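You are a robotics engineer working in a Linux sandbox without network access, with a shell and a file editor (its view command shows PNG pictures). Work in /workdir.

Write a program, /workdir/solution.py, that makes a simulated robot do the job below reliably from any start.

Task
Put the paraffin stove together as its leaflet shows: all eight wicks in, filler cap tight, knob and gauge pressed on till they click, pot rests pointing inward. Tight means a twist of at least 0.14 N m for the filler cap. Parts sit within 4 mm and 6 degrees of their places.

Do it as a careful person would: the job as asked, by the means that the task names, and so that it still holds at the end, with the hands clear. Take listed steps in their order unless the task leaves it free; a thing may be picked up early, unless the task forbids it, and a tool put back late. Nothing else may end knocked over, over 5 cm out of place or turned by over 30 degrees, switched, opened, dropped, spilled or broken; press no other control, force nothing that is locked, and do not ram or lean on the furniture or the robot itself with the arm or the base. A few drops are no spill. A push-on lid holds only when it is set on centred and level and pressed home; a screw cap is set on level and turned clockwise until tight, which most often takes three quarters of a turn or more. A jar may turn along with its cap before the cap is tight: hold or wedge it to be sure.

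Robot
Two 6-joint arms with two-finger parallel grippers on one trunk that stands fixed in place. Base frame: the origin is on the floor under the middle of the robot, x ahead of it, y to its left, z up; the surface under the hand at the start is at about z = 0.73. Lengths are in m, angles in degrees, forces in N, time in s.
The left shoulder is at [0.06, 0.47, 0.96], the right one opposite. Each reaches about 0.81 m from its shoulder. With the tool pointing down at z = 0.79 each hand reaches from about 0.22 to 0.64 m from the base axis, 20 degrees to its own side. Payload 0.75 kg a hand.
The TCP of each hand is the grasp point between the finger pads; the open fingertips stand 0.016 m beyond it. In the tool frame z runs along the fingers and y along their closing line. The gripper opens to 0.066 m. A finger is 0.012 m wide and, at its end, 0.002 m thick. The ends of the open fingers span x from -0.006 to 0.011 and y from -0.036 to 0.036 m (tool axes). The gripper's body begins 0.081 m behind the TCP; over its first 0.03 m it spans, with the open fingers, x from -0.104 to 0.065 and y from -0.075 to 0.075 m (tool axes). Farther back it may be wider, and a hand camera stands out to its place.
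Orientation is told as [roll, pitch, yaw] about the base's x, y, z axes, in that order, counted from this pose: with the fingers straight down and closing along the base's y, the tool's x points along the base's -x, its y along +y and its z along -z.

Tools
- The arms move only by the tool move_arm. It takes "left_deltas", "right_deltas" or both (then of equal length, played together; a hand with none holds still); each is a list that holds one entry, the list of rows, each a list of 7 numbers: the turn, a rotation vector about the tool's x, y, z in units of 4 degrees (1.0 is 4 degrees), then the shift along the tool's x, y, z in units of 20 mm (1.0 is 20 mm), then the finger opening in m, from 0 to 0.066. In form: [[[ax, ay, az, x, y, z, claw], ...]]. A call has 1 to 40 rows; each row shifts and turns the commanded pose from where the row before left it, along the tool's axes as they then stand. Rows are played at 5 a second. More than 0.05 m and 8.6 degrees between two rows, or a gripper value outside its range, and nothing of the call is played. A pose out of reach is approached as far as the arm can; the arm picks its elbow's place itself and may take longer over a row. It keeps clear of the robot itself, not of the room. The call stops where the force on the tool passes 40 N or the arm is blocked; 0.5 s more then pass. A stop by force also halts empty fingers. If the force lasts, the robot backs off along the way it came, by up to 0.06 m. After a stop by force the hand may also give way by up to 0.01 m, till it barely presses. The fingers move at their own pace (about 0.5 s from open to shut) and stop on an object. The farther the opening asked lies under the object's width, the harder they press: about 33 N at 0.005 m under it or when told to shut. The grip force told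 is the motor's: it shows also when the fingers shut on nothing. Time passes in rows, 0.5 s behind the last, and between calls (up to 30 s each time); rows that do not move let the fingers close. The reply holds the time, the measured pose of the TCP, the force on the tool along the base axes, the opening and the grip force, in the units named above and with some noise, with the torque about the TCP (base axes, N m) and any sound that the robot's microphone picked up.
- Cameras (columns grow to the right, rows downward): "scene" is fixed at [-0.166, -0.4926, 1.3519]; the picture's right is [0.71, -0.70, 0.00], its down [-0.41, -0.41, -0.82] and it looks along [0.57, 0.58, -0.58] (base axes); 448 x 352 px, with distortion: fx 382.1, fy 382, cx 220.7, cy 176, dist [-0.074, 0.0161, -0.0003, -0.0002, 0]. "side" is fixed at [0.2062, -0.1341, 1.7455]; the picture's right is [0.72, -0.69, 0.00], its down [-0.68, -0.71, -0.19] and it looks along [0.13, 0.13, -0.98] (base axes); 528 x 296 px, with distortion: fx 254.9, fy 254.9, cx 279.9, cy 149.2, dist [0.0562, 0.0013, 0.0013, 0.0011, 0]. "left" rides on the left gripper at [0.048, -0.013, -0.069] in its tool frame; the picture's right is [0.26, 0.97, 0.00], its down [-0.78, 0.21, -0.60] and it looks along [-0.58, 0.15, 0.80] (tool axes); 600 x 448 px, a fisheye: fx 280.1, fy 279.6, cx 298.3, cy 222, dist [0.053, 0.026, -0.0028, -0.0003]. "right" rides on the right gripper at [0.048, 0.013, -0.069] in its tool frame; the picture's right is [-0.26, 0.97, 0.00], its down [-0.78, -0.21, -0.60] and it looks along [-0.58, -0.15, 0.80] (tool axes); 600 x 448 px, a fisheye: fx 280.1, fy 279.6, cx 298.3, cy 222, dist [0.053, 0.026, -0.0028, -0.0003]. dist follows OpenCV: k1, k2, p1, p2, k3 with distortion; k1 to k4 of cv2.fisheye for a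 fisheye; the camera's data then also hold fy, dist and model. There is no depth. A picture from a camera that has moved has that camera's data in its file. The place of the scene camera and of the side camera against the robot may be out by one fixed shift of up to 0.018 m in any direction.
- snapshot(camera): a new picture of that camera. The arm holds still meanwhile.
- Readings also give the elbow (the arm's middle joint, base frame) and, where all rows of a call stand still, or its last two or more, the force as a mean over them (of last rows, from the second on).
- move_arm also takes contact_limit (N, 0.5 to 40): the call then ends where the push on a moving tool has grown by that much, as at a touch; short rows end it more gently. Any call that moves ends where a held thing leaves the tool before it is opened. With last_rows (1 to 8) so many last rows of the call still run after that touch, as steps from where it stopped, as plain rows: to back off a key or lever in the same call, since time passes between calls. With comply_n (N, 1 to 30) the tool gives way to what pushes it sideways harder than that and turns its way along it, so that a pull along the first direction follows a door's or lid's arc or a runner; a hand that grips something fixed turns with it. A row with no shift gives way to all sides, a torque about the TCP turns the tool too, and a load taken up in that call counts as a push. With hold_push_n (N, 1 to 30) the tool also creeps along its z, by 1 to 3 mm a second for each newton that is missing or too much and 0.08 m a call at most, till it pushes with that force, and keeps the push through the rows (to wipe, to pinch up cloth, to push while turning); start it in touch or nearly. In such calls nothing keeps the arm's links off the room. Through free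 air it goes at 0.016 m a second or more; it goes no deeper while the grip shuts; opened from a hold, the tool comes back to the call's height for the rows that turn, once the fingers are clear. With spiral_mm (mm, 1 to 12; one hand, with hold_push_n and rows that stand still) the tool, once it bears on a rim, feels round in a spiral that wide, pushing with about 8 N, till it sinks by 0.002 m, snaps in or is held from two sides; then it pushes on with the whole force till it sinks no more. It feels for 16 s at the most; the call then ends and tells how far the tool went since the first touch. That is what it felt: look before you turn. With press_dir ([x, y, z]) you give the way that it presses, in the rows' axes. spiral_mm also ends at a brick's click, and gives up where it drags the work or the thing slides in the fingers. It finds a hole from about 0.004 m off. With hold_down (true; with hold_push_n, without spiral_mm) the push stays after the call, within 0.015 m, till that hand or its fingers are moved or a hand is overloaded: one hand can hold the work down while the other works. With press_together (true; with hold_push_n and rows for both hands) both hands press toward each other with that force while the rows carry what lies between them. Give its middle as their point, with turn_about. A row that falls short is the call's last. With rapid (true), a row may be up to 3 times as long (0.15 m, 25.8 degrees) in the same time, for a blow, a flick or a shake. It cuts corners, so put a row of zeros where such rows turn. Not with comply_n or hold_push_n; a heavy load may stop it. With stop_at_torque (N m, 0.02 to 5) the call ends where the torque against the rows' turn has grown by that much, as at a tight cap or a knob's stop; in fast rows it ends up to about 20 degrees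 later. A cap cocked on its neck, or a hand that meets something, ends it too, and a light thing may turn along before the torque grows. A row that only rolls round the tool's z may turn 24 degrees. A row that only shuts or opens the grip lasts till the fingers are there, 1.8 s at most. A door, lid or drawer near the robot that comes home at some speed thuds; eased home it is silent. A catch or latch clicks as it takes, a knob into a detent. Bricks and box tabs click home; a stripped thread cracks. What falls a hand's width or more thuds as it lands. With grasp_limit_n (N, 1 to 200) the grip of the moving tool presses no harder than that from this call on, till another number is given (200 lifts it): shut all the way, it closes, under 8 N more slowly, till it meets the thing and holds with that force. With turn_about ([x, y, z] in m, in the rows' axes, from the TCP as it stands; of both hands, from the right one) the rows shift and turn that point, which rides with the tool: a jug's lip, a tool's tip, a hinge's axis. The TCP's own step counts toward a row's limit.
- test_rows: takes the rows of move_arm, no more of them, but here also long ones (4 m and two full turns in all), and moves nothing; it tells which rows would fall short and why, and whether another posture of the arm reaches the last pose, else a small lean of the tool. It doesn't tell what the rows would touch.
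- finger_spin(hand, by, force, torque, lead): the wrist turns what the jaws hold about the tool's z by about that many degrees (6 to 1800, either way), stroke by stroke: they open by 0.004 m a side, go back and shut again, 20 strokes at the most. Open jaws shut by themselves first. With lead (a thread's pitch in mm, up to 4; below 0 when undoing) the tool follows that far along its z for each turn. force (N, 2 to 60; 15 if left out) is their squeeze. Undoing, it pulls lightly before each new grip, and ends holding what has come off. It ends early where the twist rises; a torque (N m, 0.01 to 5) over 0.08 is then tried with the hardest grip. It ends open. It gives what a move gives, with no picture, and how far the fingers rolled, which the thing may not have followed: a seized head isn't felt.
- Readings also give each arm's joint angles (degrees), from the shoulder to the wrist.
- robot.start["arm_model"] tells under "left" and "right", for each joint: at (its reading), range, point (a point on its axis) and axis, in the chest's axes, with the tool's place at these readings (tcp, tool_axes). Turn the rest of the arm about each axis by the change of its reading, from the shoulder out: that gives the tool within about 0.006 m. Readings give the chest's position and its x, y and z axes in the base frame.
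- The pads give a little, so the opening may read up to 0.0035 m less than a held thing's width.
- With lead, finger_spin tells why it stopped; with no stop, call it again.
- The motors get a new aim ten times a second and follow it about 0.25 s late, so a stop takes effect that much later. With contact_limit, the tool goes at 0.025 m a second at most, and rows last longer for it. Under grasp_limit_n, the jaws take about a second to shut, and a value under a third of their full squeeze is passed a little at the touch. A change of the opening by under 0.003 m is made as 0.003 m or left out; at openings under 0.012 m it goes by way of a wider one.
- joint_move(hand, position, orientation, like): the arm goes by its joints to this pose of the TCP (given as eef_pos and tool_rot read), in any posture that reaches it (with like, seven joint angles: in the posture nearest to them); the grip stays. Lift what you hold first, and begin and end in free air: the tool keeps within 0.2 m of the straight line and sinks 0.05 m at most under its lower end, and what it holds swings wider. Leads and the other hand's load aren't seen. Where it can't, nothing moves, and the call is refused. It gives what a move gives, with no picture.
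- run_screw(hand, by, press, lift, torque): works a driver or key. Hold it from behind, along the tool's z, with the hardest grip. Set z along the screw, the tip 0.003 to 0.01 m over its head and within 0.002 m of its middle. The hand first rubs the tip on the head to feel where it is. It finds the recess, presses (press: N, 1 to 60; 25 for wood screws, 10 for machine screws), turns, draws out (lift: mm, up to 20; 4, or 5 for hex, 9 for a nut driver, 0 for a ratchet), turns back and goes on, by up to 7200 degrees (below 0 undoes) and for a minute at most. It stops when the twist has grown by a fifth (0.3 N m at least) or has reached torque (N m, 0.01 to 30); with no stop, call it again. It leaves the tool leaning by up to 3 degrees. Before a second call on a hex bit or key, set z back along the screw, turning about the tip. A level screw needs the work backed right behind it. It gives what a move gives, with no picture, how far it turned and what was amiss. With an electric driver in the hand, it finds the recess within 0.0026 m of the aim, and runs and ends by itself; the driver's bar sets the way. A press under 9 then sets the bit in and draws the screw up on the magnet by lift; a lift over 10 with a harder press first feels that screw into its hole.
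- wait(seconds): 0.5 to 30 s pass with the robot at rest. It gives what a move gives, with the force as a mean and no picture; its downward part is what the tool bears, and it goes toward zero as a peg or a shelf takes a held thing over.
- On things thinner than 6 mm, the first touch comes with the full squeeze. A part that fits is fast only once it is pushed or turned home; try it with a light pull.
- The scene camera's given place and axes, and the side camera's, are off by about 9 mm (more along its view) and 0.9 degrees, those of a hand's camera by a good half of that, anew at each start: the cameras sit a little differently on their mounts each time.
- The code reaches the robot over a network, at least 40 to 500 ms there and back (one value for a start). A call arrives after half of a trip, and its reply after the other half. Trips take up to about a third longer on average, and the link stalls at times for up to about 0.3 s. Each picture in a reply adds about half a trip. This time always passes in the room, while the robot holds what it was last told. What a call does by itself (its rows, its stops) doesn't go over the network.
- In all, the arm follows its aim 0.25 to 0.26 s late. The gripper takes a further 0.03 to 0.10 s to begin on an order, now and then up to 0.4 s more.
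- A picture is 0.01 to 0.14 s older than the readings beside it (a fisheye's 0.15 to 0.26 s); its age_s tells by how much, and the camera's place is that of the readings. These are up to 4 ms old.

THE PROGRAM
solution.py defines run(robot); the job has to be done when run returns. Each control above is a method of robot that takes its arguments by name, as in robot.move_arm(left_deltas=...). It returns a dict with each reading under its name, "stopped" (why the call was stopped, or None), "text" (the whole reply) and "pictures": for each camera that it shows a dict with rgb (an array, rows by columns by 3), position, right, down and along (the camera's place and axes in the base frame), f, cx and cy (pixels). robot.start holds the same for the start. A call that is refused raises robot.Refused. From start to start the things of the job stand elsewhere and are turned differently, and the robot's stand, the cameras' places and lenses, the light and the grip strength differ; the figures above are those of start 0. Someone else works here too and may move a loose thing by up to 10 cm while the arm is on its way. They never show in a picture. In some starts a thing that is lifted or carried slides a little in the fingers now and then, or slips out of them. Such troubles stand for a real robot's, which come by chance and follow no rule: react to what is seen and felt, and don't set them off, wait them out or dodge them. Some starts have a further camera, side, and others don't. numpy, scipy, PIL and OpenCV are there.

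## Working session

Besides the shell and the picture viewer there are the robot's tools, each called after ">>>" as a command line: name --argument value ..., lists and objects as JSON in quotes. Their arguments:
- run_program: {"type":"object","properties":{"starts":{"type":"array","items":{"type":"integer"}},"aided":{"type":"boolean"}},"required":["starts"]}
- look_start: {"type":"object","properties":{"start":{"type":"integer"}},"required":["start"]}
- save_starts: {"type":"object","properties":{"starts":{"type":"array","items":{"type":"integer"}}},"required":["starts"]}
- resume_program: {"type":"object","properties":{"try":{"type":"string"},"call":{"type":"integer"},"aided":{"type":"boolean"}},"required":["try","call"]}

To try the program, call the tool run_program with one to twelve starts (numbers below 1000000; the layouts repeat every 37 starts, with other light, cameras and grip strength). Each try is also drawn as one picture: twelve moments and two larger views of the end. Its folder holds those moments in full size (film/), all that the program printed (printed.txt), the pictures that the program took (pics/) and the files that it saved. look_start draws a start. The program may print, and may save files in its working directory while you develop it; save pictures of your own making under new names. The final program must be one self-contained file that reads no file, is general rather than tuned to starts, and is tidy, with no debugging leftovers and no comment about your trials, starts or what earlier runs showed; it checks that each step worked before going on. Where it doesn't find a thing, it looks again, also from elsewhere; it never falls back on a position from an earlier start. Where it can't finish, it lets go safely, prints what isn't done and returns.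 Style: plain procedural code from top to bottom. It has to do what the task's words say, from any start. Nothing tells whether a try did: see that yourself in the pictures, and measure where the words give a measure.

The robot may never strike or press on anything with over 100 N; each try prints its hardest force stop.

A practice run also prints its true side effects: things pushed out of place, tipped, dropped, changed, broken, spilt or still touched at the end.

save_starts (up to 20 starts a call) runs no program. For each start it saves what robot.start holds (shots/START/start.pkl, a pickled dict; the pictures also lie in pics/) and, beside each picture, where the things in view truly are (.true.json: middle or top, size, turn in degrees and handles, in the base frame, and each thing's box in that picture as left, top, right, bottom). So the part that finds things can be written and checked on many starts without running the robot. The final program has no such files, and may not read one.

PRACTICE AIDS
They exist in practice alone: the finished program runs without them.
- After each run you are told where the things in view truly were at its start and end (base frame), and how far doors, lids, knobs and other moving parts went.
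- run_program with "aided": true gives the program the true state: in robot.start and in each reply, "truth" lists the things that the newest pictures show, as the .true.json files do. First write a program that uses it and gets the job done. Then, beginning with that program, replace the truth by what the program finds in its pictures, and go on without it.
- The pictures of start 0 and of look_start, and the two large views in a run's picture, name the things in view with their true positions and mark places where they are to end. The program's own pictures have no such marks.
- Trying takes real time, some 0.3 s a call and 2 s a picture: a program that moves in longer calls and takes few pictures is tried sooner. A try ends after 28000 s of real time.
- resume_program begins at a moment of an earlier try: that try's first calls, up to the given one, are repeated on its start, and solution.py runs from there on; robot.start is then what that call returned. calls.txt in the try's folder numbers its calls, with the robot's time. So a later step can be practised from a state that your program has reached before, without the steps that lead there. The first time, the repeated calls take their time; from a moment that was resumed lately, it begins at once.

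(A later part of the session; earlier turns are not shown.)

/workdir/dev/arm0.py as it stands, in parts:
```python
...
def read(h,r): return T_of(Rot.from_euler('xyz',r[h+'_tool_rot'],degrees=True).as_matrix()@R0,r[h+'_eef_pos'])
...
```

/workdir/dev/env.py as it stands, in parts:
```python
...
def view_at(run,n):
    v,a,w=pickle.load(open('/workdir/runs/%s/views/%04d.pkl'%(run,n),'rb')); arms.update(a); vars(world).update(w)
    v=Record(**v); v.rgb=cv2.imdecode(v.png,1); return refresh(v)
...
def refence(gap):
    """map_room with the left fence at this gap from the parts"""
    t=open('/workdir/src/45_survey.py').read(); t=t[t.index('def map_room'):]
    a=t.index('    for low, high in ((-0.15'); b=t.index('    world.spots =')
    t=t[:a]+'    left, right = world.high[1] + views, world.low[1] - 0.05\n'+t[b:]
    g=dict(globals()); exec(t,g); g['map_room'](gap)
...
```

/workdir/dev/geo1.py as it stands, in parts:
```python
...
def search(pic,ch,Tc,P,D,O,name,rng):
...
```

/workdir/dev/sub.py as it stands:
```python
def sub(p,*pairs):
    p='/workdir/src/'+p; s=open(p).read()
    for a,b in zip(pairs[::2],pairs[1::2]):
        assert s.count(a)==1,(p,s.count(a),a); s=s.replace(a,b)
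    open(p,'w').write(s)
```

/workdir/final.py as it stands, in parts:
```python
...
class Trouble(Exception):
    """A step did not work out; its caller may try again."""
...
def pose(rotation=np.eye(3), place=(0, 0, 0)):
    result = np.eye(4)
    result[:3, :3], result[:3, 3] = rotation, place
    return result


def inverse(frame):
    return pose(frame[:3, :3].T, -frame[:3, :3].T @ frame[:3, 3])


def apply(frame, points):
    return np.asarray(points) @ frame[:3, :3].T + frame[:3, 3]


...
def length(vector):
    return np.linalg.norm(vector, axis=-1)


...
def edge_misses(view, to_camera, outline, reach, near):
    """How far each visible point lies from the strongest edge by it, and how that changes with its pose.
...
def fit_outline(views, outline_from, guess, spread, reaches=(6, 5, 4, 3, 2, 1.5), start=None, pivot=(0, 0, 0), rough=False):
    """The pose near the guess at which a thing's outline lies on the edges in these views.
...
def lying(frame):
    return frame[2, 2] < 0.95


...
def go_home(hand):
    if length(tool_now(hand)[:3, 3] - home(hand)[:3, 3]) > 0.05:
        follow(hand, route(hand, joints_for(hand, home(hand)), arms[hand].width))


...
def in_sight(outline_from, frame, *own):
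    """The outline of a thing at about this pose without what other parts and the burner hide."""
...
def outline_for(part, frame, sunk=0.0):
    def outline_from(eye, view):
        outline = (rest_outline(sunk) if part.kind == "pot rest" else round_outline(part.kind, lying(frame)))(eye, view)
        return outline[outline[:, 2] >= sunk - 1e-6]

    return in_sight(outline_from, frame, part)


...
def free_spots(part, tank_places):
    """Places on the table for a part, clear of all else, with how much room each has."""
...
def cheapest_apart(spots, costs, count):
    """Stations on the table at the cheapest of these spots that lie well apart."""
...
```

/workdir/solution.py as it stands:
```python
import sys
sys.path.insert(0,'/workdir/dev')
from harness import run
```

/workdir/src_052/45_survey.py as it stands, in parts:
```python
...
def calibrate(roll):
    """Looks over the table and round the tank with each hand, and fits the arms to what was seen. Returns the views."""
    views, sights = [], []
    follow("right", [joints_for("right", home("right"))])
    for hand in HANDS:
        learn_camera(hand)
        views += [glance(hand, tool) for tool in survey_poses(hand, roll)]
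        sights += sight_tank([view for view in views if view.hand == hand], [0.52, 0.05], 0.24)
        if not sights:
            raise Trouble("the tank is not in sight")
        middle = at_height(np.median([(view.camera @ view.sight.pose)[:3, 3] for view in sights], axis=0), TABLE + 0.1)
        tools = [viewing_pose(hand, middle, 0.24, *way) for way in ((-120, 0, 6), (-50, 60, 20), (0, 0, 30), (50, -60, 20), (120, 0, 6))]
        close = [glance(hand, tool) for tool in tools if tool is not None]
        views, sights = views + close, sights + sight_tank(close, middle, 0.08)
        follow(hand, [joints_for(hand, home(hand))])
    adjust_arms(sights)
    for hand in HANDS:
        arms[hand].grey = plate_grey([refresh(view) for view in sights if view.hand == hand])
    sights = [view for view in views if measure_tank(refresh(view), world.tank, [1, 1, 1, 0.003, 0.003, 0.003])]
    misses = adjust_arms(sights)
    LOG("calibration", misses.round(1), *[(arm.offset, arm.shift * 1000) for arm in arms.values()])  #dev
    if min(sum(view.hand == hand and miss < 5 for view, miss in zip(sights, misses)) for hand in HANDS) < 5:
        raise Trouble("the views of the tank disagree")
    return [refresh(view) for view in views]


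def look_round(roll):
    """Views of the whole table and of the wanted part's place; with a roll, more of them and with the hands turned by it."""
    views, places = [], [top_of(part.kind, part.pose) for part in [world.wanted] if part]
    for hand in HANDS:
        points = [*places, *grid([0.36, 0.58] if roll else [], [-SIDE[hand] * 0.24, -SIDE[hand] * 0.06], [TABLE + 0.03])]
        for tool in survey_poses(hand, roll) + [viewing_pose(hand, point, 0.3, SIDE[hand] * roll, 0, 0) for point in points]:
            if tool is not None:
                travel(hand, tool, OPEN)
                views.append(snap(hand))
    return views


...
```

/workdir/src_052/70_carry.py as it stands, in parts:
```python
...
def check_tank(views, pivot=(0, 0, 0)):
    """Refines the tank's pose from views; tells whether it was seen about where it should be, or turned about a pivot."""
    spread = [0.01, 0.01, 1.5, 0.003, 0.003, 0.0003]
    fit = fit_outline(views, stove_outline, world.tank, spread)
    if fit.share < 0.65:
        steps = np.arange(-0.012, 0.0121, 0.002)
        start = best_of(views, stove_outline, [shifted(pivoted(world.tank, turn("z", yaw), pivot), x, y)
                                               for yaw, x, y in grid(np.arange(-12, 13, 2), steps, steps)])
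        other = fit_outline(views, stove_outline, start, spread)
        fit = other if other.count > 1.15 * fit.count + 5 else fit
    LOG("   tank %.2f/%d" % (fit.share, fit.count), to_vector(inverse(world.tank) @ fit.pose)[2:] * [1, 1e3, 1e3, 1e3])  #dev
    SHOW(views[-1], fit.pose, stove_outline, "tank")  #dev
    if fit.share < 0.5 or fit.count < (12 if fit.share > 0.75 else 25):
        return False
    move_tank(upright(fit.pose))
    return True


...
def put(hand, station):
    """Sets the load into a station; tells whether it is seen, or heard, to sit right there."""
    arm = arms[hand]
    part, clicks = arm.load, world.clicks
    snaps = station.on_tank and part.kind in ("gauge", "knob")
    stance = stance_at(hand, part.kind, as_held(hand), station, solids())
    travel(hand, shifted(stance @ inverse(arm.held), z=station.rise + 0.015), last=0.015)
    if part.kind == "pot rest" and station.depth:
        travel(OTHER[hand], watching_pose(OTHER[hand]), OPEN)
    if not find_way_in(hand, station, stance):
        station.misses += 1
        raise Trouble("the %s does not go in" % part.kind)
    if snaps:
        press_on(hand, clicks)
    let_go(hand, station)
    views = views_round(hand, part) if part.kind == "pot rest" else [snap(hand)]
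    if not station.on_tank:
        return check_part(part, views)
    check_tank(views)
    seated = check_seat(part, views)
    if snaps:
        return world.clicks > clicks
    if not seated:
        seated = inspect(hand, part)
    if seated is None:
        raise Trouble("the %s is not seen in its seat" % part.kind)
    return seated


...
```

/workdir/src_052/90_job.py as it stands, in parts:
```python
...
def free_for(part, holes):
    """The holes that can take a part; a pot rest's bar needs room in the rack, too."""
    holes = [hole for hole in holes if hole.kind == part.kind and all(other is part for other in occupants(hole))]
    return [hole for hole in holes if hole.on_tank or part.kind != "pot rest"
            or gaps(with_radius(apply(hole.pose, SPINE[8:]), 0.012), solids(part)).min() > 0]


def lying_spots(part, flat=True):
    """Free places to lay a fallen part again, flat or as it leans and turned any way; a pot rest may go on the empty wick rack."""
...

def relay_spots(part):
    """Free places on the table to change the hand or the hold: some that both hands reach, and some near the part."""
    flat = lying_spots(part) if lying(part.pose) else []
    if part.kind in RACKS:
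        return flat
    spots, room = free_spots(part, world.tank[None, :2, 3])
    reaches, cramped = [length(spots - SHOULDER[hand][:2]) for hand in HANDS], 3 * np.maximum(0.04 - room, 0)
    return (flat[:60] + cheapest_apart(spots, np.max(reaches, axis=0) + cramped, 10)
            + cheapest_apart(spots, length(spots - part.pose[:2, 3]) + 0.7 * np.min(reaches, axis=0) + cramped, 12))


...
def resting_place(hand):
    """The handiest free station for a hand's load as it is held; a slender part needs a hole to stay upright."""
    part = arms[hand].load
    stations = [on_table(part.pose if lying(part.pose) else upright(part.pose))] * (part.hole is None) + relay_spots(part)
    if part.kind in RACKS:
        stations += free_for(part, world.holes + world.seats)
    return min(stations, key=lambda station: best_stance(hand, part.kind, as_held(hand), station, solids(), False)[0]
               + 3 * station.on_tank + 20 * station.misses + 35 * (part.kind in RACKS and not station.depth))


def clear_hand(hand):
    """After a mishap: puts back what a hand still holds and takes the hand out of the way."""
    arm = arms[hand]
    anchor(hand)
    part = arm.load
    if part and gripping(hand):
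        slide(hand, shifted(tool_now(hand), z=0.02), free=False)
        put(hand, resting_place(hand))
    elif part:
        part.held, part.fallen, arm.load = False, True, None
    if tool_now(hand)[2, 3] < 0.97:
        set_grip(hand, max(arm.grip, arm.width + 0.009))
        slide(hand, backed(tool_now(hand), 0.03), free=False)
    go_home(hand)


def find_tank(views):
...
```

```bash
cd /workdir && cat src/40_parts.py
```

```text
# ---------------------------------------------------------------- the parts
# A part's frame has the origin under its middle; a pot rest's is under its post, with x along its bar.
# Rings are the level circles that show as edges: radius, height, colour step and which side of them shows.

SHAPES = {
    "cap": Record(radius=0.0163, height=0.017, hollow=False, tint="black", side="any",
                  rings=[(0.0163, 0.017, "any", "far"), (0.0163, 0, "any", "near")]),
    "gauge": Record(radius=0.013, height=0.022, hollow=False, tint="white", side="any",
                    rings=[(0.0086, 0.022, "dark", "all"), (0.013, 0.021, "light", "far")]),
    "knob": Record(radius=0.014, height=0.021, hollow=False, tint="red", side="any",
                   rings=[(0.014, 0.021, "red", "far"), (0.014, 0, "any", "near")]),
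    "wick": Record(radius=0.0037, height=0.062, hollow=False, tint="white", side="any",
                   rings=[(0.0036, 0.0616, "any", "all"), (0.0036, 0.0004, "any", "near")]),
    "inner sleeve": Record(radius=0.0255, height=0.074, hollow=True, tint="steel", side="any",
                           rings=[(0.023, 0.0735, "dark", "all"), (0.0254, 0.0735, "light", "far"), (0.0254, 0, "dark", "near"),
                                  (0.023, 0, "any", "far")]),
    "outer sleeve": Record(radius=0.0443, height=0.068, hollow=True, tint="soot", side="dark",
                           rings=[(0.0421, 0.0668, "dark", "all"), (0.0443, 0.0668, "any", "far"), (0.0443, 0, "dark", "near"),
                                  (0.0421, 0, "light", "far")]),
    "heat shield": Record(radius=0.0605, height=0.088, hollow=True, tint="white", side="any",
                          rings=[(0.058, 0.087, "dark", "all"), (0.0605, 0.087, "light", "far"), (0.0605, 0, "any", "near"),
                                 (0.058, 0, "any", "far")]),
    "flame spreader": Record(radius=0.029, height=0.0115, hollow=False, tint="brass", side=None,
                             rings=[(0.029, 0.0115, "brass", "all")])}
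POST = np.array([[-0.0046, -0.0046, 0], [0.0046, 0.0046, 0.148]])
BAR = np.array([[0.0046, -0.0046, 0.138], [0.05, 0.0046, 0.148]])
SPINE = np.concatenate([grid([0], [0], np.linspace(0.005, 0.143, 18)), grid(np.linspace(0.008, 0.045, 6), [0], [0.143])])
RACKS = {"wick": Record(holes=grid([-0.018, 0.018], [-0.054, -0.018, 0.018, 0.054], [0.006]), depth=0.02, rise=0.062, tilt=0),
         "pot rest": Record(holes=grid([0.0008], [-0.063, -0.021, 0.021, 0.063], [0.016]), depth=0.028, rise=0.04, tilt=3.3)}


def height_of(kind):
    return BAR[1, 2] if kind == "pot rest" else SHAPES[kind].height


def radius_of(kind):
    return BAR[1, 0] if kind == "pot rest" else SHAPES[kind].radius


def seeing(views, point, count=3):
    """The views that have a point in their free part and look at it most steeply."""
    views = [view for view in views if apply(inverse(view.camera), point)[2] > 0
             and sample(view.free, pixels_of(view, point[None]))[0] > 0.5]
    return sorted(views, key=lambda view: unit(point - view.camera[:3, 3])[2])[:count]


def colour_at(views, points):
    """The median colour of these points in the views that see them."""
    colours = [sample(view.colour, pixels)[sample(view.free, pixels) > 0.5]
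               for view in views for pixels in [pixels_of(view, points)]]
    colours = np.concatenate(colours + [np.zeros((0, 3))])
    return np.median(colours, axis=0) if len(colours) else np.full(3, 9.0)


def lying(frame):
    return frame[2, 2] < 0.95


def round_outline(kind, tipped):
    """A function that gives the edges of a round part, upright or tipped over, as they show from a place in its frame."""
    shape = SHAPES[kind]

    def outline_from(eye, view):
        rings = shape.rings
        if tipped:
            rings = [(shape.radius, end, "any", "all" if way * (eye[2] - end) > 0.03 else "near") for end, way in ((0, -1), (shape.height, 1))]
        facing, half = heading(eye), np.degrees(np.arccos(min(1, shape.radius / length(eye[:2]))))
        spans = {"all": (0, 360), "far": (facing + half, facing + 360 - half), "near": (facing - half, facing + half)}
        edges = [arc([0, 0, height], radius, step, int((16 + 800 * radius) * np.ptp(spans[part]) / 360), *spans[part])
                 for radius, height, step, part in rings]
        for out in [turn("z", facing + way * half)[:, 0] for way in (-1, 1) if shape.side and half > 20]:
            step = "any" if tipped else shape.side
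            edges.append(line(shape.radius * out, shape.radius * out + [0, 0, shape.height], out, step, int(250 * shape.height)))
        outline = np.concatenate(edges)
        return outline[(length(outline[:, :2]) > shape.radius - 0.001) | (outline[:, 2] > 0.001)
                       | ~behind(outline[:, :3], eye, 1, shape.height - 0.001, shape.height, shape.radius - 0.004)]

    return outline_from


def looks_like(kind, views, frame):
    shape = SHAPES[kind]
    radius, height = (shape.radius - 0.001, shape.height - 0.012) if shape.hollow else (0.82 * shape.radius, shape.height)
    score = likeness(colour_at(views, apply(frame, arc([0, 0, height], radius, "any", 16)[:, :3])), shape.tint)
    if kind == "gauge":
        score = min(score, likeness(colour_at(views, apply(frame, [[0, 0, height]])), "orange"))
    return score


def spot_round(kind, views, middle, half):
    """The rough pose of a round part that stands on the table within half of a place, or None."""
    shape = SHAPES[kind]
    xs, ys = axes_round(middle, np.add(half, shape.radius + 0.005))
    ring, found = arc([0, 0, 0], shape.radius, "any", int(6000 * shape.radius)), []
    for match, place in peaks(edge_match(edge_map(views, xs, ys, TABLE + shape.height), ring), xs, ys, 6):
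        colour = looks_like(kind, seeing(views, place + [0, 0, shape.height]), pose(place=place))
        if match > 0.3 and colour > (0.12 if shape.hollow and match > 0.42 else 0.3):
            found.append((match * np.sqrt(colour), pose(place=place)))
    return max(found, key=lambda each: each[0])[1] if found else None


def on_side(kind, place, yaw):
    """The pose of a round part that lies on its side with its middle over a place."""
    shape = SHAPES[kind]
    return pose(turn("z", yaw) @ turn("y", 90), place + [0, 0, shape.radius]) @ pose(place=(0, 0, -shape.height / 2))


def spot_tipped(kind, views, middle, half):
    """Rough poses of a round part that lies on its side within half of a place."""
    shape = SHAPES[kind]
    xs, ys = axes_round(middle, np.add(half, shape.height))
    corners = np.multiply([[1, -1, 0], [1, 1, 0], [-1, 1, 0], [-1, -1, 0]], [shape.height / 2, shape.radius, 0])
    edges, matches = edge_map(views, xs, ys, TABLE + 1.4 * shape.radius), []
    for yaw in range(0, 180, 6):
        turned = corners @ turn("z", yaw).T
        sides = [edge_match(edges, line(a, b, unit(a + b), "any", 40), 2 * CELL) for a, b in zip(turned, np.roll(turned, 1, axis=0))]
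        matches.append(np.prod(np.maximum(sides, 0) + 0.02, axis=0))
    yaws = 6 * np.argmax(matches, axis=0)
    return [on_side(kind, place, yaws[xs.searchsorted(place[0]), ys.searchsorted(place[1])])
            for _, place in peaks(np.max(matches, axis=0), xs, ys, 8)]


def spot_pattern(image, xs, ys, spots, gaps, radius, yaws):
    """How well and where a map is high at the spots of a pattern and low at its gaps."""
    found = []
    for yaw in yaws:
        axes = turn("z", yaw)
        match, place = peaks(filtered(image, stamp(spots @ axes.T, radius)) - filtered(image, stamp(gaps @ axes.T, radius)), xs, ys)[0]
        found.append((match, pose(axes, place)))
    return max(found, key=lambda each: each[0])


def spot_rack(kind, views, middle, half, yaws, holes):
    """How well and where the tops of the wicks or pot rests in these holes of their rack show."""
    xs, ys = axes_round(middle, np.add(half, 0.1))
    if kind == "wick":
        white = mean_likeness(views, "white", xs, ys, TABLE + 0.066)
        gaps = np.concatenate([holes + shift for shift in grid([-0.012, 0.012], [-0.012, 0.012], [0])])
        return spot_pattern(white, xs, ys, holes, gaps, 0.004, yaws)
    black = mean_likeness(views, "black", xs, ys, TABLE + 0.16)
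    bars = np.concatenate([holes + [x, 0, 0] for x in np.arange(0.009, 0.054, 0.004)])
    gaps = np.concatenate([bars + [0, y, 0] for y in (-0.016, 0.016)] + [holes + [x, 0, 0] for x in (-0.006, 0.068)])
    return spot_pattern(black, xs, ys, bars, gaps, 0.005, yaws)


def spot_fallen(part, views):
    """Rough poses of a pot rest that lies about, from a random search among thin dark shapes where nothing else is known."""
    xs, ys = axes_round(part.pose[:3, 3], 0.27)
    zs, chance = TABLE + np.arange(0.004, 0.22, 2 * CELL), np.random.default_rng(0)
    others = np.concatenate([apply(other.pose, SPINE) for other in world.parts if other.kind == part.kind and other is not part])
    views = [blotted(view, under_spheres(view, with_radius(others, 0.007))) for view in views]
    black = np.stack([mean_likeness(views, "black", xs, ys, z) for z in zs], axis=2)
    thin = ndimage.uniform_filter(black, (3, 3, 1)) - ndimage.uniform_filter(black, (15, 15, 1))
    thin[xs < world.low[0]] = 0
    thin[thin > 0.12] *= gaps(with_radius(grid(xs, ys, zs)[thin.ravel() > 0.12]), solids(part)).min(axis=1) > 0.003
    if thin.max() <= 0.12:
        return []

    def scores(frames):
        cells = (SPINE @ frames[:, :3, :3].swapaxes(1, 2) + frames[:, None, :3, 3] - [xs[0], ys[0], zs[0]]) / [CELL, CELL, 2 * CELL]
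        return ndimage.map_coordinates(thin, np.moveaxis(cells, -1, 0), order=1).mean(axis=1)

    corners, others = chance.choice(grid(xs, ys, zs)[thin.ravel() > 0.12], (2, 400000))
    fitting = np.argsort(np.abs(length(corners - others) - 0.1))[:30000]
    posts = unit(corners - others)[fitting]
    bars = unit(np.cross(posts, chance.normal(size=posts.shape)))
    frames = np.tile(np.eye(4), (len(posts), 1, 1))
    frames[:, :3] = np.stack([bars, np.cross(posts, bars), posts, corners[fitting] - 0.143 * posts], axis=2)
    frames = frames[np.argsort(-scores(frames))[:40]]
    for size in (1, 1, 0.7, 0.5, 0.3):
        nudges = np.array([pose(place=SPINE[10]) @ from_vector(vector) @ pose(place=-SPINE[10])
                           for vector in chance.normal(size=(300, 6)) * size * [3, 3, 20, 0.003, 0.003, 0.006]])
        frames = np.array([frame @ nudges[scores(frame @ nudges).argmax()] for frame in frames])
    frames = frames[np.argsort(-scores(frames))]
    return [frame for k, frame in enumerate(frames) if all(length(apply(frame - other, SPINE)).max() > 0.015 for other in frames[:k])][:5]


def spot_tank(views, middle, half, yaws):
    """How well and where the tank's green deck shows, whatever stands on it."""
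    xs, ys = axes_round(middle, np.add(half, 0.1))
    border = np.concatenate([arc(corner, 0.045, "any", 7, heading(corner) - 45, heading(corner) + 45)
                             for corner in grid([-0.057, 0.057], [-0.057, 0.057], [0])]
                            + [line(*np.array([[0.102, -0.057, 0], [0.102, 0.057, 0]]) @ turn("z", yaw).T, turn("z", yaw)[:, 0], "any", 11)
                               for yaw in range(0, 360, 90)])
    inside, outside = (border[:, :3] + way * border[:, 6:9] for way in (-0.009, 0.012))
    return spot_pattern(mean_likeness(views, "green", xs, ys, TABLE + 0.04), xs, ys, inside, outside, 0.007, yaws)


def box_outline(eye, low, high):
    """The edges of a box that show against what lies behind it, and those of its lighter top."""
    edges, bounds = [], np.array([low, high])
    for along, a, b in ((0, 1, 2), (1, 2, 0), (2, 0, 1)):
        for i, j in ((0, 0), (0, 1), (1, 0), (1, 1)):
            ends, out = bounds.copy(), np.zeros(3)
            ends[:, a], ends[:, b], out[[a, b]] = bounds[i, a], bounds[j, b], [i - 0.5, j - 0.5]
            faces, count = np.count_nonzero((eye - ends[0]) * out > 0), 4 + int(250 * (high[along] - low[along]))
            if faces == 1:
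                edges.append(line(*ends, unit(out), "any", count))
            elif faces == 2 and out[2] > 0:
                edges.append(line(*ends, unit(out * [1, 1, 0]), "light", count))
    return np.concatenate(edges)


def through_box(points, eye, low, high):
    """Which points lie on a ray from the eye that passes through a box, before or behind them."""
    shares = (np.array([low, high])[:, None] - eye) / (points - eye + 1e-12)
    return np.maximum(shares.min(axis=0).max(axis=1), 0) < shares.max(axis=0).min(axis=1)


def rest_outline(sunk):
    """A function that gives the edges of a pot rest whose post is hidden up to a height."""
    def outline_from(eye, view):
        post = POST + [[0, 0, sunk], [0, 0, 0]]
        edges = [box_outline(eye, *post), box_outline(eye, *BAR)]
        outline = np.concatenate([part[~through_box(part[:, :3] + 3e-4 * part[:, 6:9], eye, *other)]
                                  for part, other in zip(edges, (BAR, post))])
        return outline[(outline[:, 2] > sunk) | (sunk == 0)]

    return outline_from
```

```bash
cd /workdir && python3 - <<'E'
import glob,re
import numpy as np, collections
for pat in ('050_start*','052_start1??','052_start10??','051_start10??'):
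    S=[];A=[]
    for f in sorted(glob.glob('/workdir/runs/%s/log.txt'%pat)):
        on=False; L=open(f).read().split('\n')
        for i,l in enumerate(L):
            if ' hop pot rest' in l: on=True
            m=re.search(r'   tank ([\d.]+)/(\d+)',l)
            if m and on: (A if int(m.group(2))>800 else S).append(float(m.group(1)))
    print(pat,len(S),np.percentile(S,[0,1,5,25,50,95]), np.round(sorted(A),2)[:20])
E
```

```text
050_start* 152 [0.39   0.4153 0.5    0.6    0.685  0.78  ] [0.49 0.49 0.72 0.72 0.76 0.76 0.77 0.78 0.8 ]
052_start1?? 64 [0.49   0.5026 0.53   0.58   0.64   0.7385] [0.67 0.69 0.7  0.73 0.74 0.76]
052_start10?? 113 [0.13   0.1512 0.176  0.49   0.59   0.734 ] [0.45 0.45 0.49 0.49 0.49 0.5  0.5  0.5  0.51 0.52 0.53 0.53 0.55 0.58
 0.59 0.59 0.59 0.59 0.66 0.69]
051_start10?? 94 [0.4    0.4    0.44   0.51   0.585  0.7435] [0.51 0.51 0.52 0.52 0.52 0.53 0.53 0.54 0.54 0.55 0.55 0.59 0.6  0.62
 0.62 0.63 0.64 0.64 0.64 0.65]
```

```bash
cd /workdir && cat src/20_camera.py | sed -n 95,260p; grep -n "   tank 0.[34]" runs/050_start*/log.txt runs/052_start1??/log.txt | cut -c1-120
```

```text
def snap(hand):
    return as_view(hand, world.robot.snapshot(camera=hand)["pictures"][hand])


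def likeness(colour, tint):
    """From 0 to 1, how much each pixel looks like a tint, given by its name or by its middle and spread."""
    middle, spread = TINTS[tint] if isinstance(tint, str) else tint
    return 1 / (1 + (((colour - np.float32(middle)) / np.float32(spread)) ** 2).sum(axis=-1) ** 2)


# ---------------------------------------------------------------- fitting outlines to pictures
# An outline has a row for each point on an edge: place, direction along, direction outward, colour step.

def arc(middle, radius, step, count, first=0.0, last=360.0, outward=1):
    angles = np.radians(first + (last - first) * (np.arange(count) + 0.5) / count)
    out = np.stack([np.cos(angles), np.sin(angles), 0 * angles], axis=1)
    return np.hstack([middle + radius * out, out @ turn("z", 90).T, outward * out, np.tile(STEPS[step], (count, 1))])


def line(start, end, outward, step, count):
    start, end = np.asarray(start, float), np.asarray(end, float)
    places = start + np.outer((np.arange(count) + 0.5) / count, end - start)
    return np.hstack([places, np.tile([*unit(end - start), *outward, *STEPS[step]], (count, 1))])


def contrast(changes, steps):
    """How strong an edge these changes of colour make, in the median over the pictures that a view holds."""
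    return np.median(np.where(steps.any(axis=-1), (changes * steps).sum(axis=-1), length(changes)), axis=0)


def edge_strengths(view, to_camera, outline, reach):
    """For each point: its pixel, its normal, and how strong an edge there is at offsets along that normal."""
    pixels, along, out = (project(view, apply(to_camera, outline[:, :3] + 1e-4 * step))
                          for step in (0, outline[:, 3:6], outline[:, 6:9]))
    along = unit(along - pixels)
    normals = along[:, ::-1] * [1, -1]
    normals *= np.sign(((out - pixels) * normals).sum(axis=1))[:, None]
    offsets = np.arange(-reach - 2, reach + 2.01, 0.25)
    spots = pixels[:, None] + offsets[:, None] * normals[:, None]
    profiles = [sum(sample(shades, spots + k * along[:, None]) for k in (-1, 0, 1)) / 3 for shades in view.shades]
    strength = contrast(-4 * ndimage.gaussian_filter1d(profiles, 2.5, axis=2, order=1), outline[:, None, 9:])
    seen = ndimage.minimum_filter1d(sample(view.free, spots), 9, axis=1) > 0.5
    return pixels, normals, offsets[8:-8], (strength * seen)[:, 8:-8], seen[:, len(offsets) // 2]


def edge_misses(view, to_camera, outline, reach, near):
    """How far each visible point lies from the strongest edge by it, and how that changes with its pose.

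    The unit is a pixel, or for points nearer than near what a pixel would cover there.
    """
    pixels, normals, offsets, strength, seen = edge_strengths(view, to_camera, outline, reach)
    best = np.clip((strength * (1 - 0.4 * (offsets / reach) ** 2)).argmax(axis=1), 1, len(offsets) - 2)
    before, peak, after = (strength[np.arange(len(best)), best + k] for k in (-1, 0, 1))
    found = (peak > 0.018) & (peak > 0.97 * np.maximum(before, after))
    misses = offsets[best] + np.clip(0.125 * (before - after) / np.minimum(before - 2 * peak + after, -1e-9), -0.3, 0.3)
    nudges = np.diag([0.01] * 3 + [1e-5] * 3)
    slopes = [((project(view, apply(to_camera @ from_vector(nudge), outline[:, :3])) - pixels) * normals).sum(axis=1)
              / nudge.sum() for nudge in nudges]
    scale = np.maximum(near / length(apply(to_camera, outline[:, :3])), 1)
    return (misses / scale)[found], (slopes / scale).T[found], np.count_nonzero(seen | found)


def fit_outline(views, outline_from, guess, spread, reaches=(6, 5, 4, 3, 2, 1.5), start=None, pivot=(0, 0, 0), rough=False):
    """The pose near the guess at which a thing's outline lies on the edges in these views.

    spread gives the doubt about the guess: three turns about the pivot and three shifts, along the thing's own axes.
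    A rough outline may be a little too large or too small, and is trusted less where the camera is near.
    Returns the pose, the share of the visible points that lie on an edge, their number and what they tell.
    """
    lever = np.eye(6)
    lever[3:, :3] = np.radians(np.cross(np.eye(3), pivot)).T
    frame, prior = guess if start is None else start, block_diag(lever.T @ np.diag(1 / np.square(spread)) @ lever, 3 if rough else 1e6)
    for reach in reaches:
        found = []
        for view in views:
            to_camera = inverse(view.camera) @ frame
            found.append(edge_misses(view, to_camera, outline_from(inverse(to_camera)[:3, 3], view), reach, 0.17 * rough))
        misses, slopes = (np.concatenate([each[k] for each in found]) for k in (0, 1))
        slopes, gone, change = np.c_[slopes, np.ones(len(slopes))], np.r_[to_vector(inverse(guess) @ frame), 0], np.zeros(7)
        for width in (1.0, 0.5, 0.3, 0.2, 0.2, 0.2):
            weights = 4 / (1 + ((misses - slopes @ change) / (width * reach)) ** 2)
            told = slopes.T @ (slopes * weights[:, None])
            change = np.linalg.solve(told + prior, slopes.T @ (weights * misses) - prior @ gone)
        frame = frame @ from_vector(change[:6])
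    count = np.count_nonzero(np.abs(misses - slopes @ change) < 0.7)
    return Record(pose=frame, share=count / max(sum(each[2] for each in found), 1), count=count, told=told[:6, :6])


def best_of(views, outline_from, frames):
    """Of several poses, the one whose outline lies on the strongest edges."""
    totals = np.zeros(len(frames))
    for view in views:
        outline = outline_from(apply(inverse(frames[len(frames) // 2]), view.camera[:3, 3]), view)
        to_cameras = inverse(view.camera) @ np.array(frames)
        pixels, out = (project(view, np.einsum("fij,pj->fpi", to_cameras[:, :3, :3], outline[:, :3] + 1e-4 * step)
                               + to_cameras[:, None, :3, 3]) for step in (0, outline[:, 6:9]))
        softened, across = [cv2.GaussianBlur(shades, (0, 0), 1.2) for shades in view.shades], 2.5 * unit(out - pixels)
        changes = np.array([sample(soft, pixels - across) - sample(soft, pixels + across) for soft in softened])
        totals += (np.clip(contrast(changes, outline[:, 9:]), 0, 0.4) * sample(view.free, pixels)).sum(axis=1)
    return frames[totals.argmax()]


def grid(*axes):
    return np.stack(np.meshgrid(*axes, indexing="ij"), axis=-1).reshape(-1, len(axes))


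# ---------------------------------------------------------------- searching level planes

CELL = 0.002


def axes_round(middle, half):
    return [np.arange(m - h, m + h, CELL) for m, h in zip(middle[:2], np.broadcast_to(half, 2))]


def from_above(view, image, xs, ys, height):
    """An image of a view laid out on a level plane, and how well the view sees each spot: best from straight above."""
    spots = apply(inverse(view.camera), grid(xs, ys, [height]).reshape(len(xs), len(ys), 3)).astype(np.float32)
    pixels = project(view, spots)
    steep = np.float32(view.camera[2, 3] - height) / length(spots)
    return sample(image, pixels), sample(view.free, pixels) * ((steep > 0.53) & (spots[..., 2] > 0)) * steep ** 4


def stamp(spots, radius):
    """A filter kernel that takes the mean over discs round these spots."""
    size = int(np.ceil((np.abs(spots[:, :2]).max() + radius) / CELL))
    cells = grid(*[np.arange(-size, size + 1) * CELL] * 2)
    inside = np.clip((radius - length(cells[:, None] - spots[:, :2]).min(axis=1)) / CELL + 0.5, 0, 1)
    return (inside / inside.sum()).reshape(2 * size + 1, -1).astype(np.float32)


def filtered(image, kernel):
    return cv2.filter2D(image.astype(np.float32), -1, kernel.astype(np.float32), borderType=cv2.BORDER_CONSTANT)


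def peaks(match, xs, ys, count=1):
    """The highest peaks of a map, each with its place on the table."""
    rows, columns = np.nonzero(match == ndimage.maximum_filter(match, 7))
    return [(match[rows[k], columns[k]], np.array([xs[rows[k]], ys[columns[k]], TABLE]))
            for k in np.argsort(-match[rows, columns])[:count]]


def edge_map(views, xs, ys, height):
    """The edges on which these views agree on a level plane, as complex numbers with twice the angle of their normals."""
    edges, seen = 0, 0.2
    for view in views:
        shades, free = from_above(view, view.shades[0], xs, ys, height)
        slope = np.gradient(shades, axis=0) + 1j * np.gradient(shades, axis=1)
        doubled = (slope ** 2).sum(axis=2)
        edges, seen = edges + free * doubled / (np.abs(doubled) + 0.004), seen + free
    return edges / seen


def edge_match(edges, outline, width=CELL):
    """How well a map of edges shows a level outline round each spot."""
    steps = CELL * np.arange(size := -int((np.abs(outline[:, :2]).max() + width) / CELL), 1 - size)
    distances = length(grid(steps, steps)[:, None] - outline[:, :2])
    weights = np.clip(1 - distances.min(axis=1) / width, 0, 1)
    kernel = (weights * (outline[distances.argmin(axis=1), 6:8] @ [1, 1j]) ** 2 / weights.sum()).reshape(len(steps), -1)
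    return filtered(edges.real, kernel.real) + filtered(edges.imag, kernel.imag)


def mean_likeness(views, tint, xs, ys, height):
    """How much each spot of a plane looks like a tint in all the views that see it."""
    maps, seen = np.array([from_above(view, likeness(view.colour, tint), xs, ys, height) for view in views]).swapaxes(0, 1)
    return ((np.sqrt(np.maximum(maps, 0)) * seen).sum(axis=0) / (seen.sum(axis=0) + 0.1)) ** 2
runs/050_start71/log.txt:576: 725    tank 0.41/96 [-0.576 -0.562 -0.183 -0.416]
runs/050_start72/log.txt:625: 787    tank 0.39/90 [-0.083  0.17   0.017 -0.209]
runs/050_start72/log.txt:626: 787    tank 0.46/89 [0.556 0.978 0.268 0.002]
runs/050_start72/log.txt:654: 859    tank 0.49/876 [-0.671  0.093  0.359 -0.115]
runs/050_start72/log.txt:656: 859    tank 0.49/876 [-0.7  1.6 -1.4 -0.1]
runs/050_start72/log.txt:809:1045    tank 0.48/219 [-0.009 -0.315  0.897 -0.819]
runs/050_start72/log.txt:824:1069    tank 0.43/458 [ 0.7 -2.1  0.7  0.1]
runs/050_start72/log.txt:856:1108    tank 0.48/391 [ 0.286  0.836  0.593 -0.356]
runs/050_start75/log.txt:759: 988    tank 0.40/144 [-1.2 -0.6 -0.   1.1]
runs/052_start113/log.txt:265: 359    tank 0.47/51 [ 0.342 -0.914  0.839  0.368]
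runs/052_start124/log.txt:330: 439    tank 0.48/77 [ 0.2 -0.3  0.1  1.5]
runs/052_start144/log.txt:637: 794    tank 0.49/397 [ 0.   0.8 -0.1  1.4]
```

```bash
cd /workdir && cat > dev/t40.py <<'E'
import sys,re; sys.path.insert(0,'dev')
from env import *
import collections
tot=collections.defaultdict(lambda:np.zeros(2)); per=collections.defaultdict(list)
def groups(eye,view):
    G={}
    t=in_sight(tank_outline,world.tank)(eye,view); r=length(t[:,:2]); z=t[:,2]
    G['rim']=t[(abs(r-0.0643)<1e-4)&(z>0.098)]; G['hub']=t[(r<0.02)]; G['tubes']=t[(r>0.025)&(r<0.04)]
    G['sockets']=t[abs(z-0.095)<1e-4]; G['neck']=t[abs(z-0.0696)<1e-4]; G['knobbase']=t[(abs(z-0.0556)<1e-4)&(t[:,0]<0)]; G['gaugebase']=t[(abs(z-0.0556)<1e-4)&(t[:,0]>0)]
    for part in world.parts:
        if part.fitted and part.kind not in RACKS:
            place = apply(inverse(world.tank), part.pose[:3, 3])
            o = outline_for(part, world.tank @ pose(place=place), 0.01 * SHAPES[part.kind].hollow)(eye - place, view)
            side=abs(o[:,5])>0.9
            G[part.kind+' side']=o[side]+np.pad(place,(0,9))
            for k,(rad,h,st,pp) in enumerate(SHAPES[part.kind].rings):
                m=~side&(abs(length(o[:,:2])-rad)<1e-5)&(abs(o[:,2]-h)<1e-5); G['%s %d'%(part.kind,k)]=o[m]+np.pad(place,(0,9))
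    return G
for run in sys.argv[1:]:
    L=open('runs/%s/log.txt'%run).read().split('\n'); on=False; mine=collections.defaultdict(lambda:np.zeros(2))
    for l in L:
        if ' hop pot rest' in l: on=True
        m=re.search(r'^ *(\d+)    tank ([\d.]+)/(\d+)',l)
        if m and on and int(m.group(3))<800:
            try: v=view_at(run,int(m.group(1)))
            except Exception: continue
            fit=fit_outline([v],stove_outline,world.tank,[0.01,0.01,0.5,0.001,0.001,0.0003])
            tc=inverse(v.camera)@fit.pose
            for k,o in groups(inverse(tc)[:3,3],v).items():
                if len(o):
                    mi,_,seen=edge_misses(v,tc,o,1.5,0); x=[np.count_nonzero(abs(mi)<0.7),seen]; tot[k]+=x; mine[k]+=x
    for k,x in mine.items(): per[k].append(x[0]/max(x[1],1))
for k,x in tot.items(): print('%-22s %6d %.2f'%(k,x[1],x[0]/max(x[1],1)),np.round(per[k],1))
E
python3 dev/t40.py 050_start{68,69,70,71,72,73,74,75,77,78,79,80} 052_start{144,1017}
```

```text
rim                       738 0.59 [0.9 0.2 0.6 0.7 0.4 0.7 0.8 0.9 0.6 0.6 0.7 0.6 0.5 0.3]
tubes                      40 0.17 [0.  0.  0.  0.  0.2 0.  0.2]
sockets                  2673 0.65 [1.  0.4 0.7 0.9 0.6 0.9 0.9 0.9 0.8 0.8 0.9 0.8 0.7 0.2]
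knobbase                  681 0.85 [1.  0.2 0.9 0.8 1.  0.9 1.  1.  0.8 1.  1.  0.9 0.9 0.1]
cap side                  432 0.69 [0.8 0.2 0.7 0.6 0.3 0.9 0.8 0.8 0.8 0.6 0.9 0.8 0.8 0.7]
cap 0                     989 0.76 [0.8 0.7 0.9 0.9 0.5 0.9 0.9 0.6 0.9 0.8 1.  0.9 0.9 0.4]
cap 1                     666 0.73 [0.9 0.5 0.8 0.6 0.6 0.9 0.9 0.9 0.7 0.8 0.9 0.5 0.8 0.4]
knob side                 483 0.41 [0.3 0.5 0.5 0.3 0.5 0.3 0.6 0.3 0.5 0.3 0.6 0.5 0.5 0.3]
knob 0                    808 0.87 [1.  0.5 0.9 1.  1.  0.9 1.  1.  1.  1.  0.8 1.  0.8 0.1]
knob 1                    549 0.21 [0.2 0.8 0.1 0.5 0.  0.4 0.1 0.2 0.2 0.2 0.  0.7 0.1 0.2]
inner sleeve side         647 0.55 [0.6 0.8 0.8 0.4 0.3 0.9 0.8 0.9 0.1 0.7 0.2 0.8 0.2 0.3]
outer sleeve side        1353 0.01 [0.  0.  0.  0.  0.1 0.  0.  0.  0.  0.  0.  0.  0.  0.1]
outer sleeve 0           4708 0.72 [0.8 0.8 0.8 0.8 0.4 0.9 0.9 0.8 0.8 0.9 0.9 0.8 0.6 0.3]
outer sleeve 1           3921 0.27 [0.3 0.3 0.3 0.4 0.2 0.3 0.3 0.2 0.4 0.2 0.3 0.3 0.2 0.2]
heat shield side         4427 0.79 [0.9 0.9 0.9 0.9 0.6 0.9 0.9 0.8 0.9 0.8 0.9 0.9 0.8 0.5]
heat shield 0            7878 0.70 [0.8 0.9 0.8 0.8 0.5 0.8 0.9 0.7 0.8 0.7 0.8 0.9 0.8 0.3]
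heat shield 1            5523 0.64 [0.9 0.9 0.5 0.5 0.5 0.9 0.8 0.6 0.7 0.8 0.8 0.8 0.6 0.3]
flame spreader 0         5227 0.72 [0.9 0.9 0.8 0.8 0.6 0.9 0.7 0.7 0.9 0.8 0.8 0.9 0.8 0.3]
gaugebase                 493 0.69 [0.9 0.9 0.9 0.9 0.6 1.  0.7 0.6 1.  1.  0.9 0.7 0.8 0.2]
gauge side                347 0.49 [0.6 0.4 0.6 0.6 0.3 0.7 0.4 0.5 0.8 0.1 0.6 0.8 0.5 0.3]
gauge 1                   558 0.70 [1.  1.  1.  0.9 0.5 0.9 0.5 1.  1.  0.5 1.  0.4 1.  0.2]
gauge 0                   816 0.68 [1.  0.8 1.  1.  0.5 0.9 0.2 1.  1.  0.9 1.  0.6 0.9 0.1]
```

```bash
cd /workdir && python3 - <<'E'
import glob,re
for f in sorted(glob.glob('/workdir/runs/04[0-9]_start*/log.txt')+glob.glob('/workdir/runs/05*_start*/log.txt')):
    L=[l for l in open(f).read().split('\n') if re.search(r'tank [\d.]+|TROUBLE',l)]
    for i,l in enumerate(L):
        m=re.search(r'   tank ([\d.]+)/(\d+) \[(.*)\]',l)
        if m and 0.27<float(m.group(1))<0.5 and int(m.group(2))>50:
            v=[abs(float(x)) for x in m.group(3).split()]
            nxt=[x for x in L[i+1:i+5] if 'again' in x]
            if max(v)>2.5 or (nxt and max(abs(float(x)) for x in re.search(r'\[(.*)\]',nxt[0]).group(1).split())>4): print(f.split('/')[3],re.sub(' +',' ',l),'|',re.sub(' +',' ',nxt[0]) if nxt else '')
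E
```

```text
041_start31  867 tank 0.48/61 [-0. -2.6 -0.5 -0. ] | 
045_start49  924 tank 0.45/202 [-2.6 0.7 -0.5 -0.4] | 
048_start58  767 tank 0.48/97 [ 0.5 -3.2 -0.3 0.2] | 
051_start1006 1766 tank 0.46/653 [ 2.8 -0.2 -3.5 0.2] | 
052_start1017  759 tank 0.45/877 [ 0. 0.2 2.7 -0.5] | 
052_start1017  879 tank 0.29/77 [ 1.3 -5.1 -2.5 0.1] | 
052_start1017  936 tank 0.28/60 [ -5. -12.6 9.9 0.1] | 
```

```bash
cd /workdir && grep -n "misses" src/[5-9]*.py | grep -v "^src/50" | cut -c1-170; cat dev/main_res.py; ls runs/052_start1017/ck | tail -12; cat dev/sub.py; cat dev/build.py; cat dev/build_dev.py
```

```text
src/70_carry.py:226:    return Record(pose=frame, depth=0.0, rise=0.01, tilt=0, play=0.005, on_tank=False, misses=0)
src/70_carry.py:389:        station.misses += 1
src/90_job.py:9:        return Record(kind=kind, pose=frame, depth=mouth - height, rise=clear - height, play=play, tilt=tilt, on_tank=True, misses=0)
src/90_job.py:196:               + 3 * station.on_tank + 20 * station.misses + 35 * (part.kind in RACKS and not station.depth))
# resumes at a "trouble" checkpoint named in dev/res.txt (start -> checkpoint)
_ck=dict(l.split() for l in open('/workdir/dev/res.txt'))[str(START)]
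def set_up_arms(robot): resume(robot,_ck)
_first=['trouble' in glob.glob('/workdir/runs/'+_ck+'*')[0]]
def _step(parts):
    if _first[0]: _first[0]=False; raise Trouble("resumed")
    return mount(parts)
def assemble():
    for kind in dict.fromkeys(seat.kind for seat in world.seats):
        parts=[part for part in world.parts if part.kind==kind]
        while not all(p.fitted for p in parts): CHECKPOINT(kind); persist(_step,parts)
def main(robot): _run(robot)
0379_heat_shield.pkl
0401_flame_spreader.pkl
0411_trouble.pkl
0481_pot_rest.pkl
0662_trouble.pkl
0711_trouble.pkl
0837_trouble.pkl
0851_trouble.pkl
0865_trouble.pkl
0879_trouble.pkl
0893_trouble.pkl
0907_trouble.pkl
def sub(p,*pairs):
    p='/workdir/src/'+p; s=open(p).read()
    for a,b in zip(pairs[::2],pairs[1::2]):
        assert s.count(a)==1,(p,s.count(a),a); s=s.replace(a,b)
    open(p,'w').write(s)
import glob,re
s=''.join(open(f).read() for f in sorted(glob.glob('/workdir/src/*.py')))
s=''.join(l for l in s.splitlines(True) if not l.rstrip().endswith('#dev'))
open('/workdir/final.py','w').write(s); compile(s,'final','exec'); print(len(s.splitlines()),'lines', [w for w in ('LOG','SHOW(','TRUTH','CHECKPOINT') if w in s])
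# a self-contained solution.py that still writes the logs
import glob
h=open('/workdir/dev/harness.py').read().split('def resume(robot,path)')
src=''.join(open(f).read() for f in sorted(glob.glob('/workdir/src/*.py')))
s=h[0].replace("sys.path.insert(0,'/workdir/dev')\n","").replace("for _f in sorted(glob.glob('/workdir/src/*.py')): exec(compile(open(_f).read(),_f,'exec'))\n",src+'\n')
s=s.replace("exec(open('/workdir/dev/main.py').read(),globals()); main(robot)","_run(robot)")
s+=h[1][h[1].index('_take=take_readings'):h[1].index('def resume_call')]+h[1][h[1].index('def in_tank'):]
assert '/workdir' not in s; compile(s,'s','exec'); open('/workdir/solution.py','w').write(s)
```

```bash
cd /workdir && python3 - <<'E'
import sys; sys.path.insert(0,'dev')
from sub import sub
sub('70_carry.py','''    if fit.share < 0.5 or fit.count < (12 if fit.share > 0.75 else 25):
        return False
''','''    if not any(fit.share >= share and fit.count >= count for share, count in ((0.75, 12), (0.5, 25), (0.37, 80))):
        return False
''','''    snaps = station.on_tank and part.kind in ("gauge", "knob")
    stance =''','''    snaps = station.on_tank and part.kind in ("gauge", "knob")
    station.misses += 1
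    stance =''','''        station.misses += 1
        raise Trouble("the %s does not go in" % part.kind)
''','''        raise Trouble("the %s does not go in" % part.kind)
    station.misses -= 1
''')
sub('45_survey.py','def look_round(roll):','def look_round(roll, hands=HANDS):','''    for hand in HANDS:
        points = [*places''','''    for hand in hands:
        points = [*places''')
sub('90_job.py','''def relay_spots(part):
    """Free places on the table to change the hand or the hold: some that both hands reach, and some near the part."""
    flat = lying_spots(part) if lying(part.pose) else []
    if part.kind in RACKS:
        return flat
    spots, room = free_spots(part, world.tank[None, :2, 3])
    reaches, cramped = [length(spots - SHOULDER[hand][:2]) for hand in HANDS], 3 * np.maximum(0.04 - room, 0)
    return (flat[:60] + cheapest_apart(spots, np.max(reaches, axis=0) + cramped, 10)
            + cheapest_apart(spots, length(spots - part.pose[:2, 3]) + 0.7 * np.min(reaches, axis=0) + cramped, 12))
''','''def standing_spots(part):
    """Free places to stand a part on the table: some that both hands reach, and some near it."""
    spots, room = free_spots(part, world.tank[None, :2, 3])
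    reaches, cramped = [length(spots - SHOULDER[hand][:2]) for hand in HANDS], 3 * np.maximum(0.04 - room, 0)
    return (cheapest_apart(spots, np.max(reaches, axis=0) + cramped, 10)
            + cheapest_apart(spots, length(spots - part.pose[:2, 3]) + 0.7 * np.min(reaches, axis=0) + cramped, 12))


def relay_spots(part):
    """Free places on the table to change the hand or the hold."""
    flat = lying_spots(part) if lying(part.pose) else []
    return flat if part.kind in RACKS else flat[:60] + standing_spots(part)
''','''        stations += free_for(part, world.holes + world.seats)
''','''        stations += free_for(part, world.holes + world.seats) + standing_spots(part)
''','''        put(hand, resting_place(hand))
''','''        if resting_place(hand).on_tank:
            go_home(hand)
            find_tank(look_round(45, [OTHER[hand]]))
        put(hand, resting_place(hand))
''')
E
grep -n "def find_tank" -B3 -A12 src/90_job.py | head -30
echo "1017 052_start1017/ck/0837" > dev/res.txt; cp dev/main_res.py dev/main.py; cp dev/stub.py solution.py; cat dev/stub.py
```

```text
218-    go_home(hand)
219-
220-
221:def find_tank(views):
222-    if not check_tank(seeing(views, apply(world.tank, [0, 0, RIM]), 6)):
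223-        match, frame = spot_tank(views, *WORKSPACE, heading(world.tank[:, 0]) + np.arange(-45, 46, 3))
224-        LOG("again: tank %.2f" % match, to_vector(inverse(world.tank) @ frame)[2:5] * [1, 1e3, 1e3])  #dev
225-        if match < 0.2:
226-            raise Trouble("the tank is not in sight")
227-        move_tank(frame)
228-        check_tank(seeing(views, apply(frame, [0, 0, RIM]), 6))
229-
230-
231-def find_racks(views):
232-    """Looks for a rack where none of the parts in it shows at its place any more."""
233-    for kind, rack in world.racks.items():
import sys
sys.path.insert(0,'/workdir/dev')
from harness import run
```

>>> resume_program --try "052_start1017" --call 837 --aided true

```text
start 1017: the program ran to its end; ended at 2905 s after 403 calls; force stops 0; side effects: none; picture: runs/053_start1017/film.png
truly, at the start (base frame, m): stove tank middle [0.588, 0.062, 0.78], turned 93.0 degrees; stove wick middle [0.404, -0.05, 0.767], turned -11.0 degrees; stove wick middle [0.44, -0.056, 0.767], turned -11.0 degrees; stove wick middle [0.397, -0.085, 0.767], turned -11.0 degrees; stove wick middle [0.433, -0.092, 0.767], turned -11.0 degrees; stove wick middle [0.391, -0.12, 0.767], turned -11.0 degrees; stove wick middle [0.426, -0.127, 0.767], turned -11.0 degrees; stove wick middle [0.384, -0.156, 0.767], turned -11.0 degrees; stove wick middle [0.419, -0.162, 0.767], turned -11.0 degrees; inner sleeve middle [0.327, 0.134, 0.767], turned 20.0 degrees; outer sleeve middle [0.496, 0.249, 0.764], turned -7.0 degrees; heat shield middle [0.661, 0.266, 0.774], turned 27.0 degrees; flame spreader middle [0.372, 0.264, 0.743], turned -8.0 degrees; pot rest middle [0.574, -0.163, 0.819], turned -81.0 degrees; pot rest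 middle [0.615, -0.156, 0.819], turned -81.0 degrees; pot rest middle [0.657, -0.15, 0.819], turned -81.0 degrees
truly, at the end (base frame, m): stove tank middle [0.425, 0.131, 0.78], turned 90.0 degrees; stove wick middle [0.404, -0.05, 0.767], turned -11.0 degrees; stove wick middle [0.44, -0.056, 0.767], turned -11.0 degrees; stove wick middle [0.397, -0.085, 0.767], turned -11.0 degrees; stove wick middle [0.433, -0.092, 0.767], turned -11.0 degrees; stove wick middle [0.391, -0.12, 0.767], turned -11.0 degrees; stove wick middle [0.426, -0.127, 0.767], turned -11.0 degrees; stove wick middle [0.384, -0.156, 0.767], turned -11.0 degrees; stove wick middle [0.419, -0.162, 0.767], turned -11.0 degrees; inner sleeve middle [0.426, 0.132, 0.859], turned 23.0 degrees; outer sleeve middle [0.425, 0.133, 0.856], turned -23.0 degrees; heat shield middle [0.425, 0.13, 0.866], turned 36.0 degrees; flame spreader middle [0.426, 0.133, 0.9], turned -64.0 degrees; pot rest middle [0.365, 0.131, 0.86], turned 180.0 degrees; pot rest middle [0.616, -0.157, 0.819], turned -81.0 degrees; pot rest middle [0.657, -0.15, 0.819], turned -81.0 degrees
Gave up: no hand can take the wick to its place.
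Not fitted: wick, wick, wick, wick, wick, wick, wick, wick, pot rest, pot rest, pot rest, pot rest.
calls 1240 clock 2905.1 cpu 610
```

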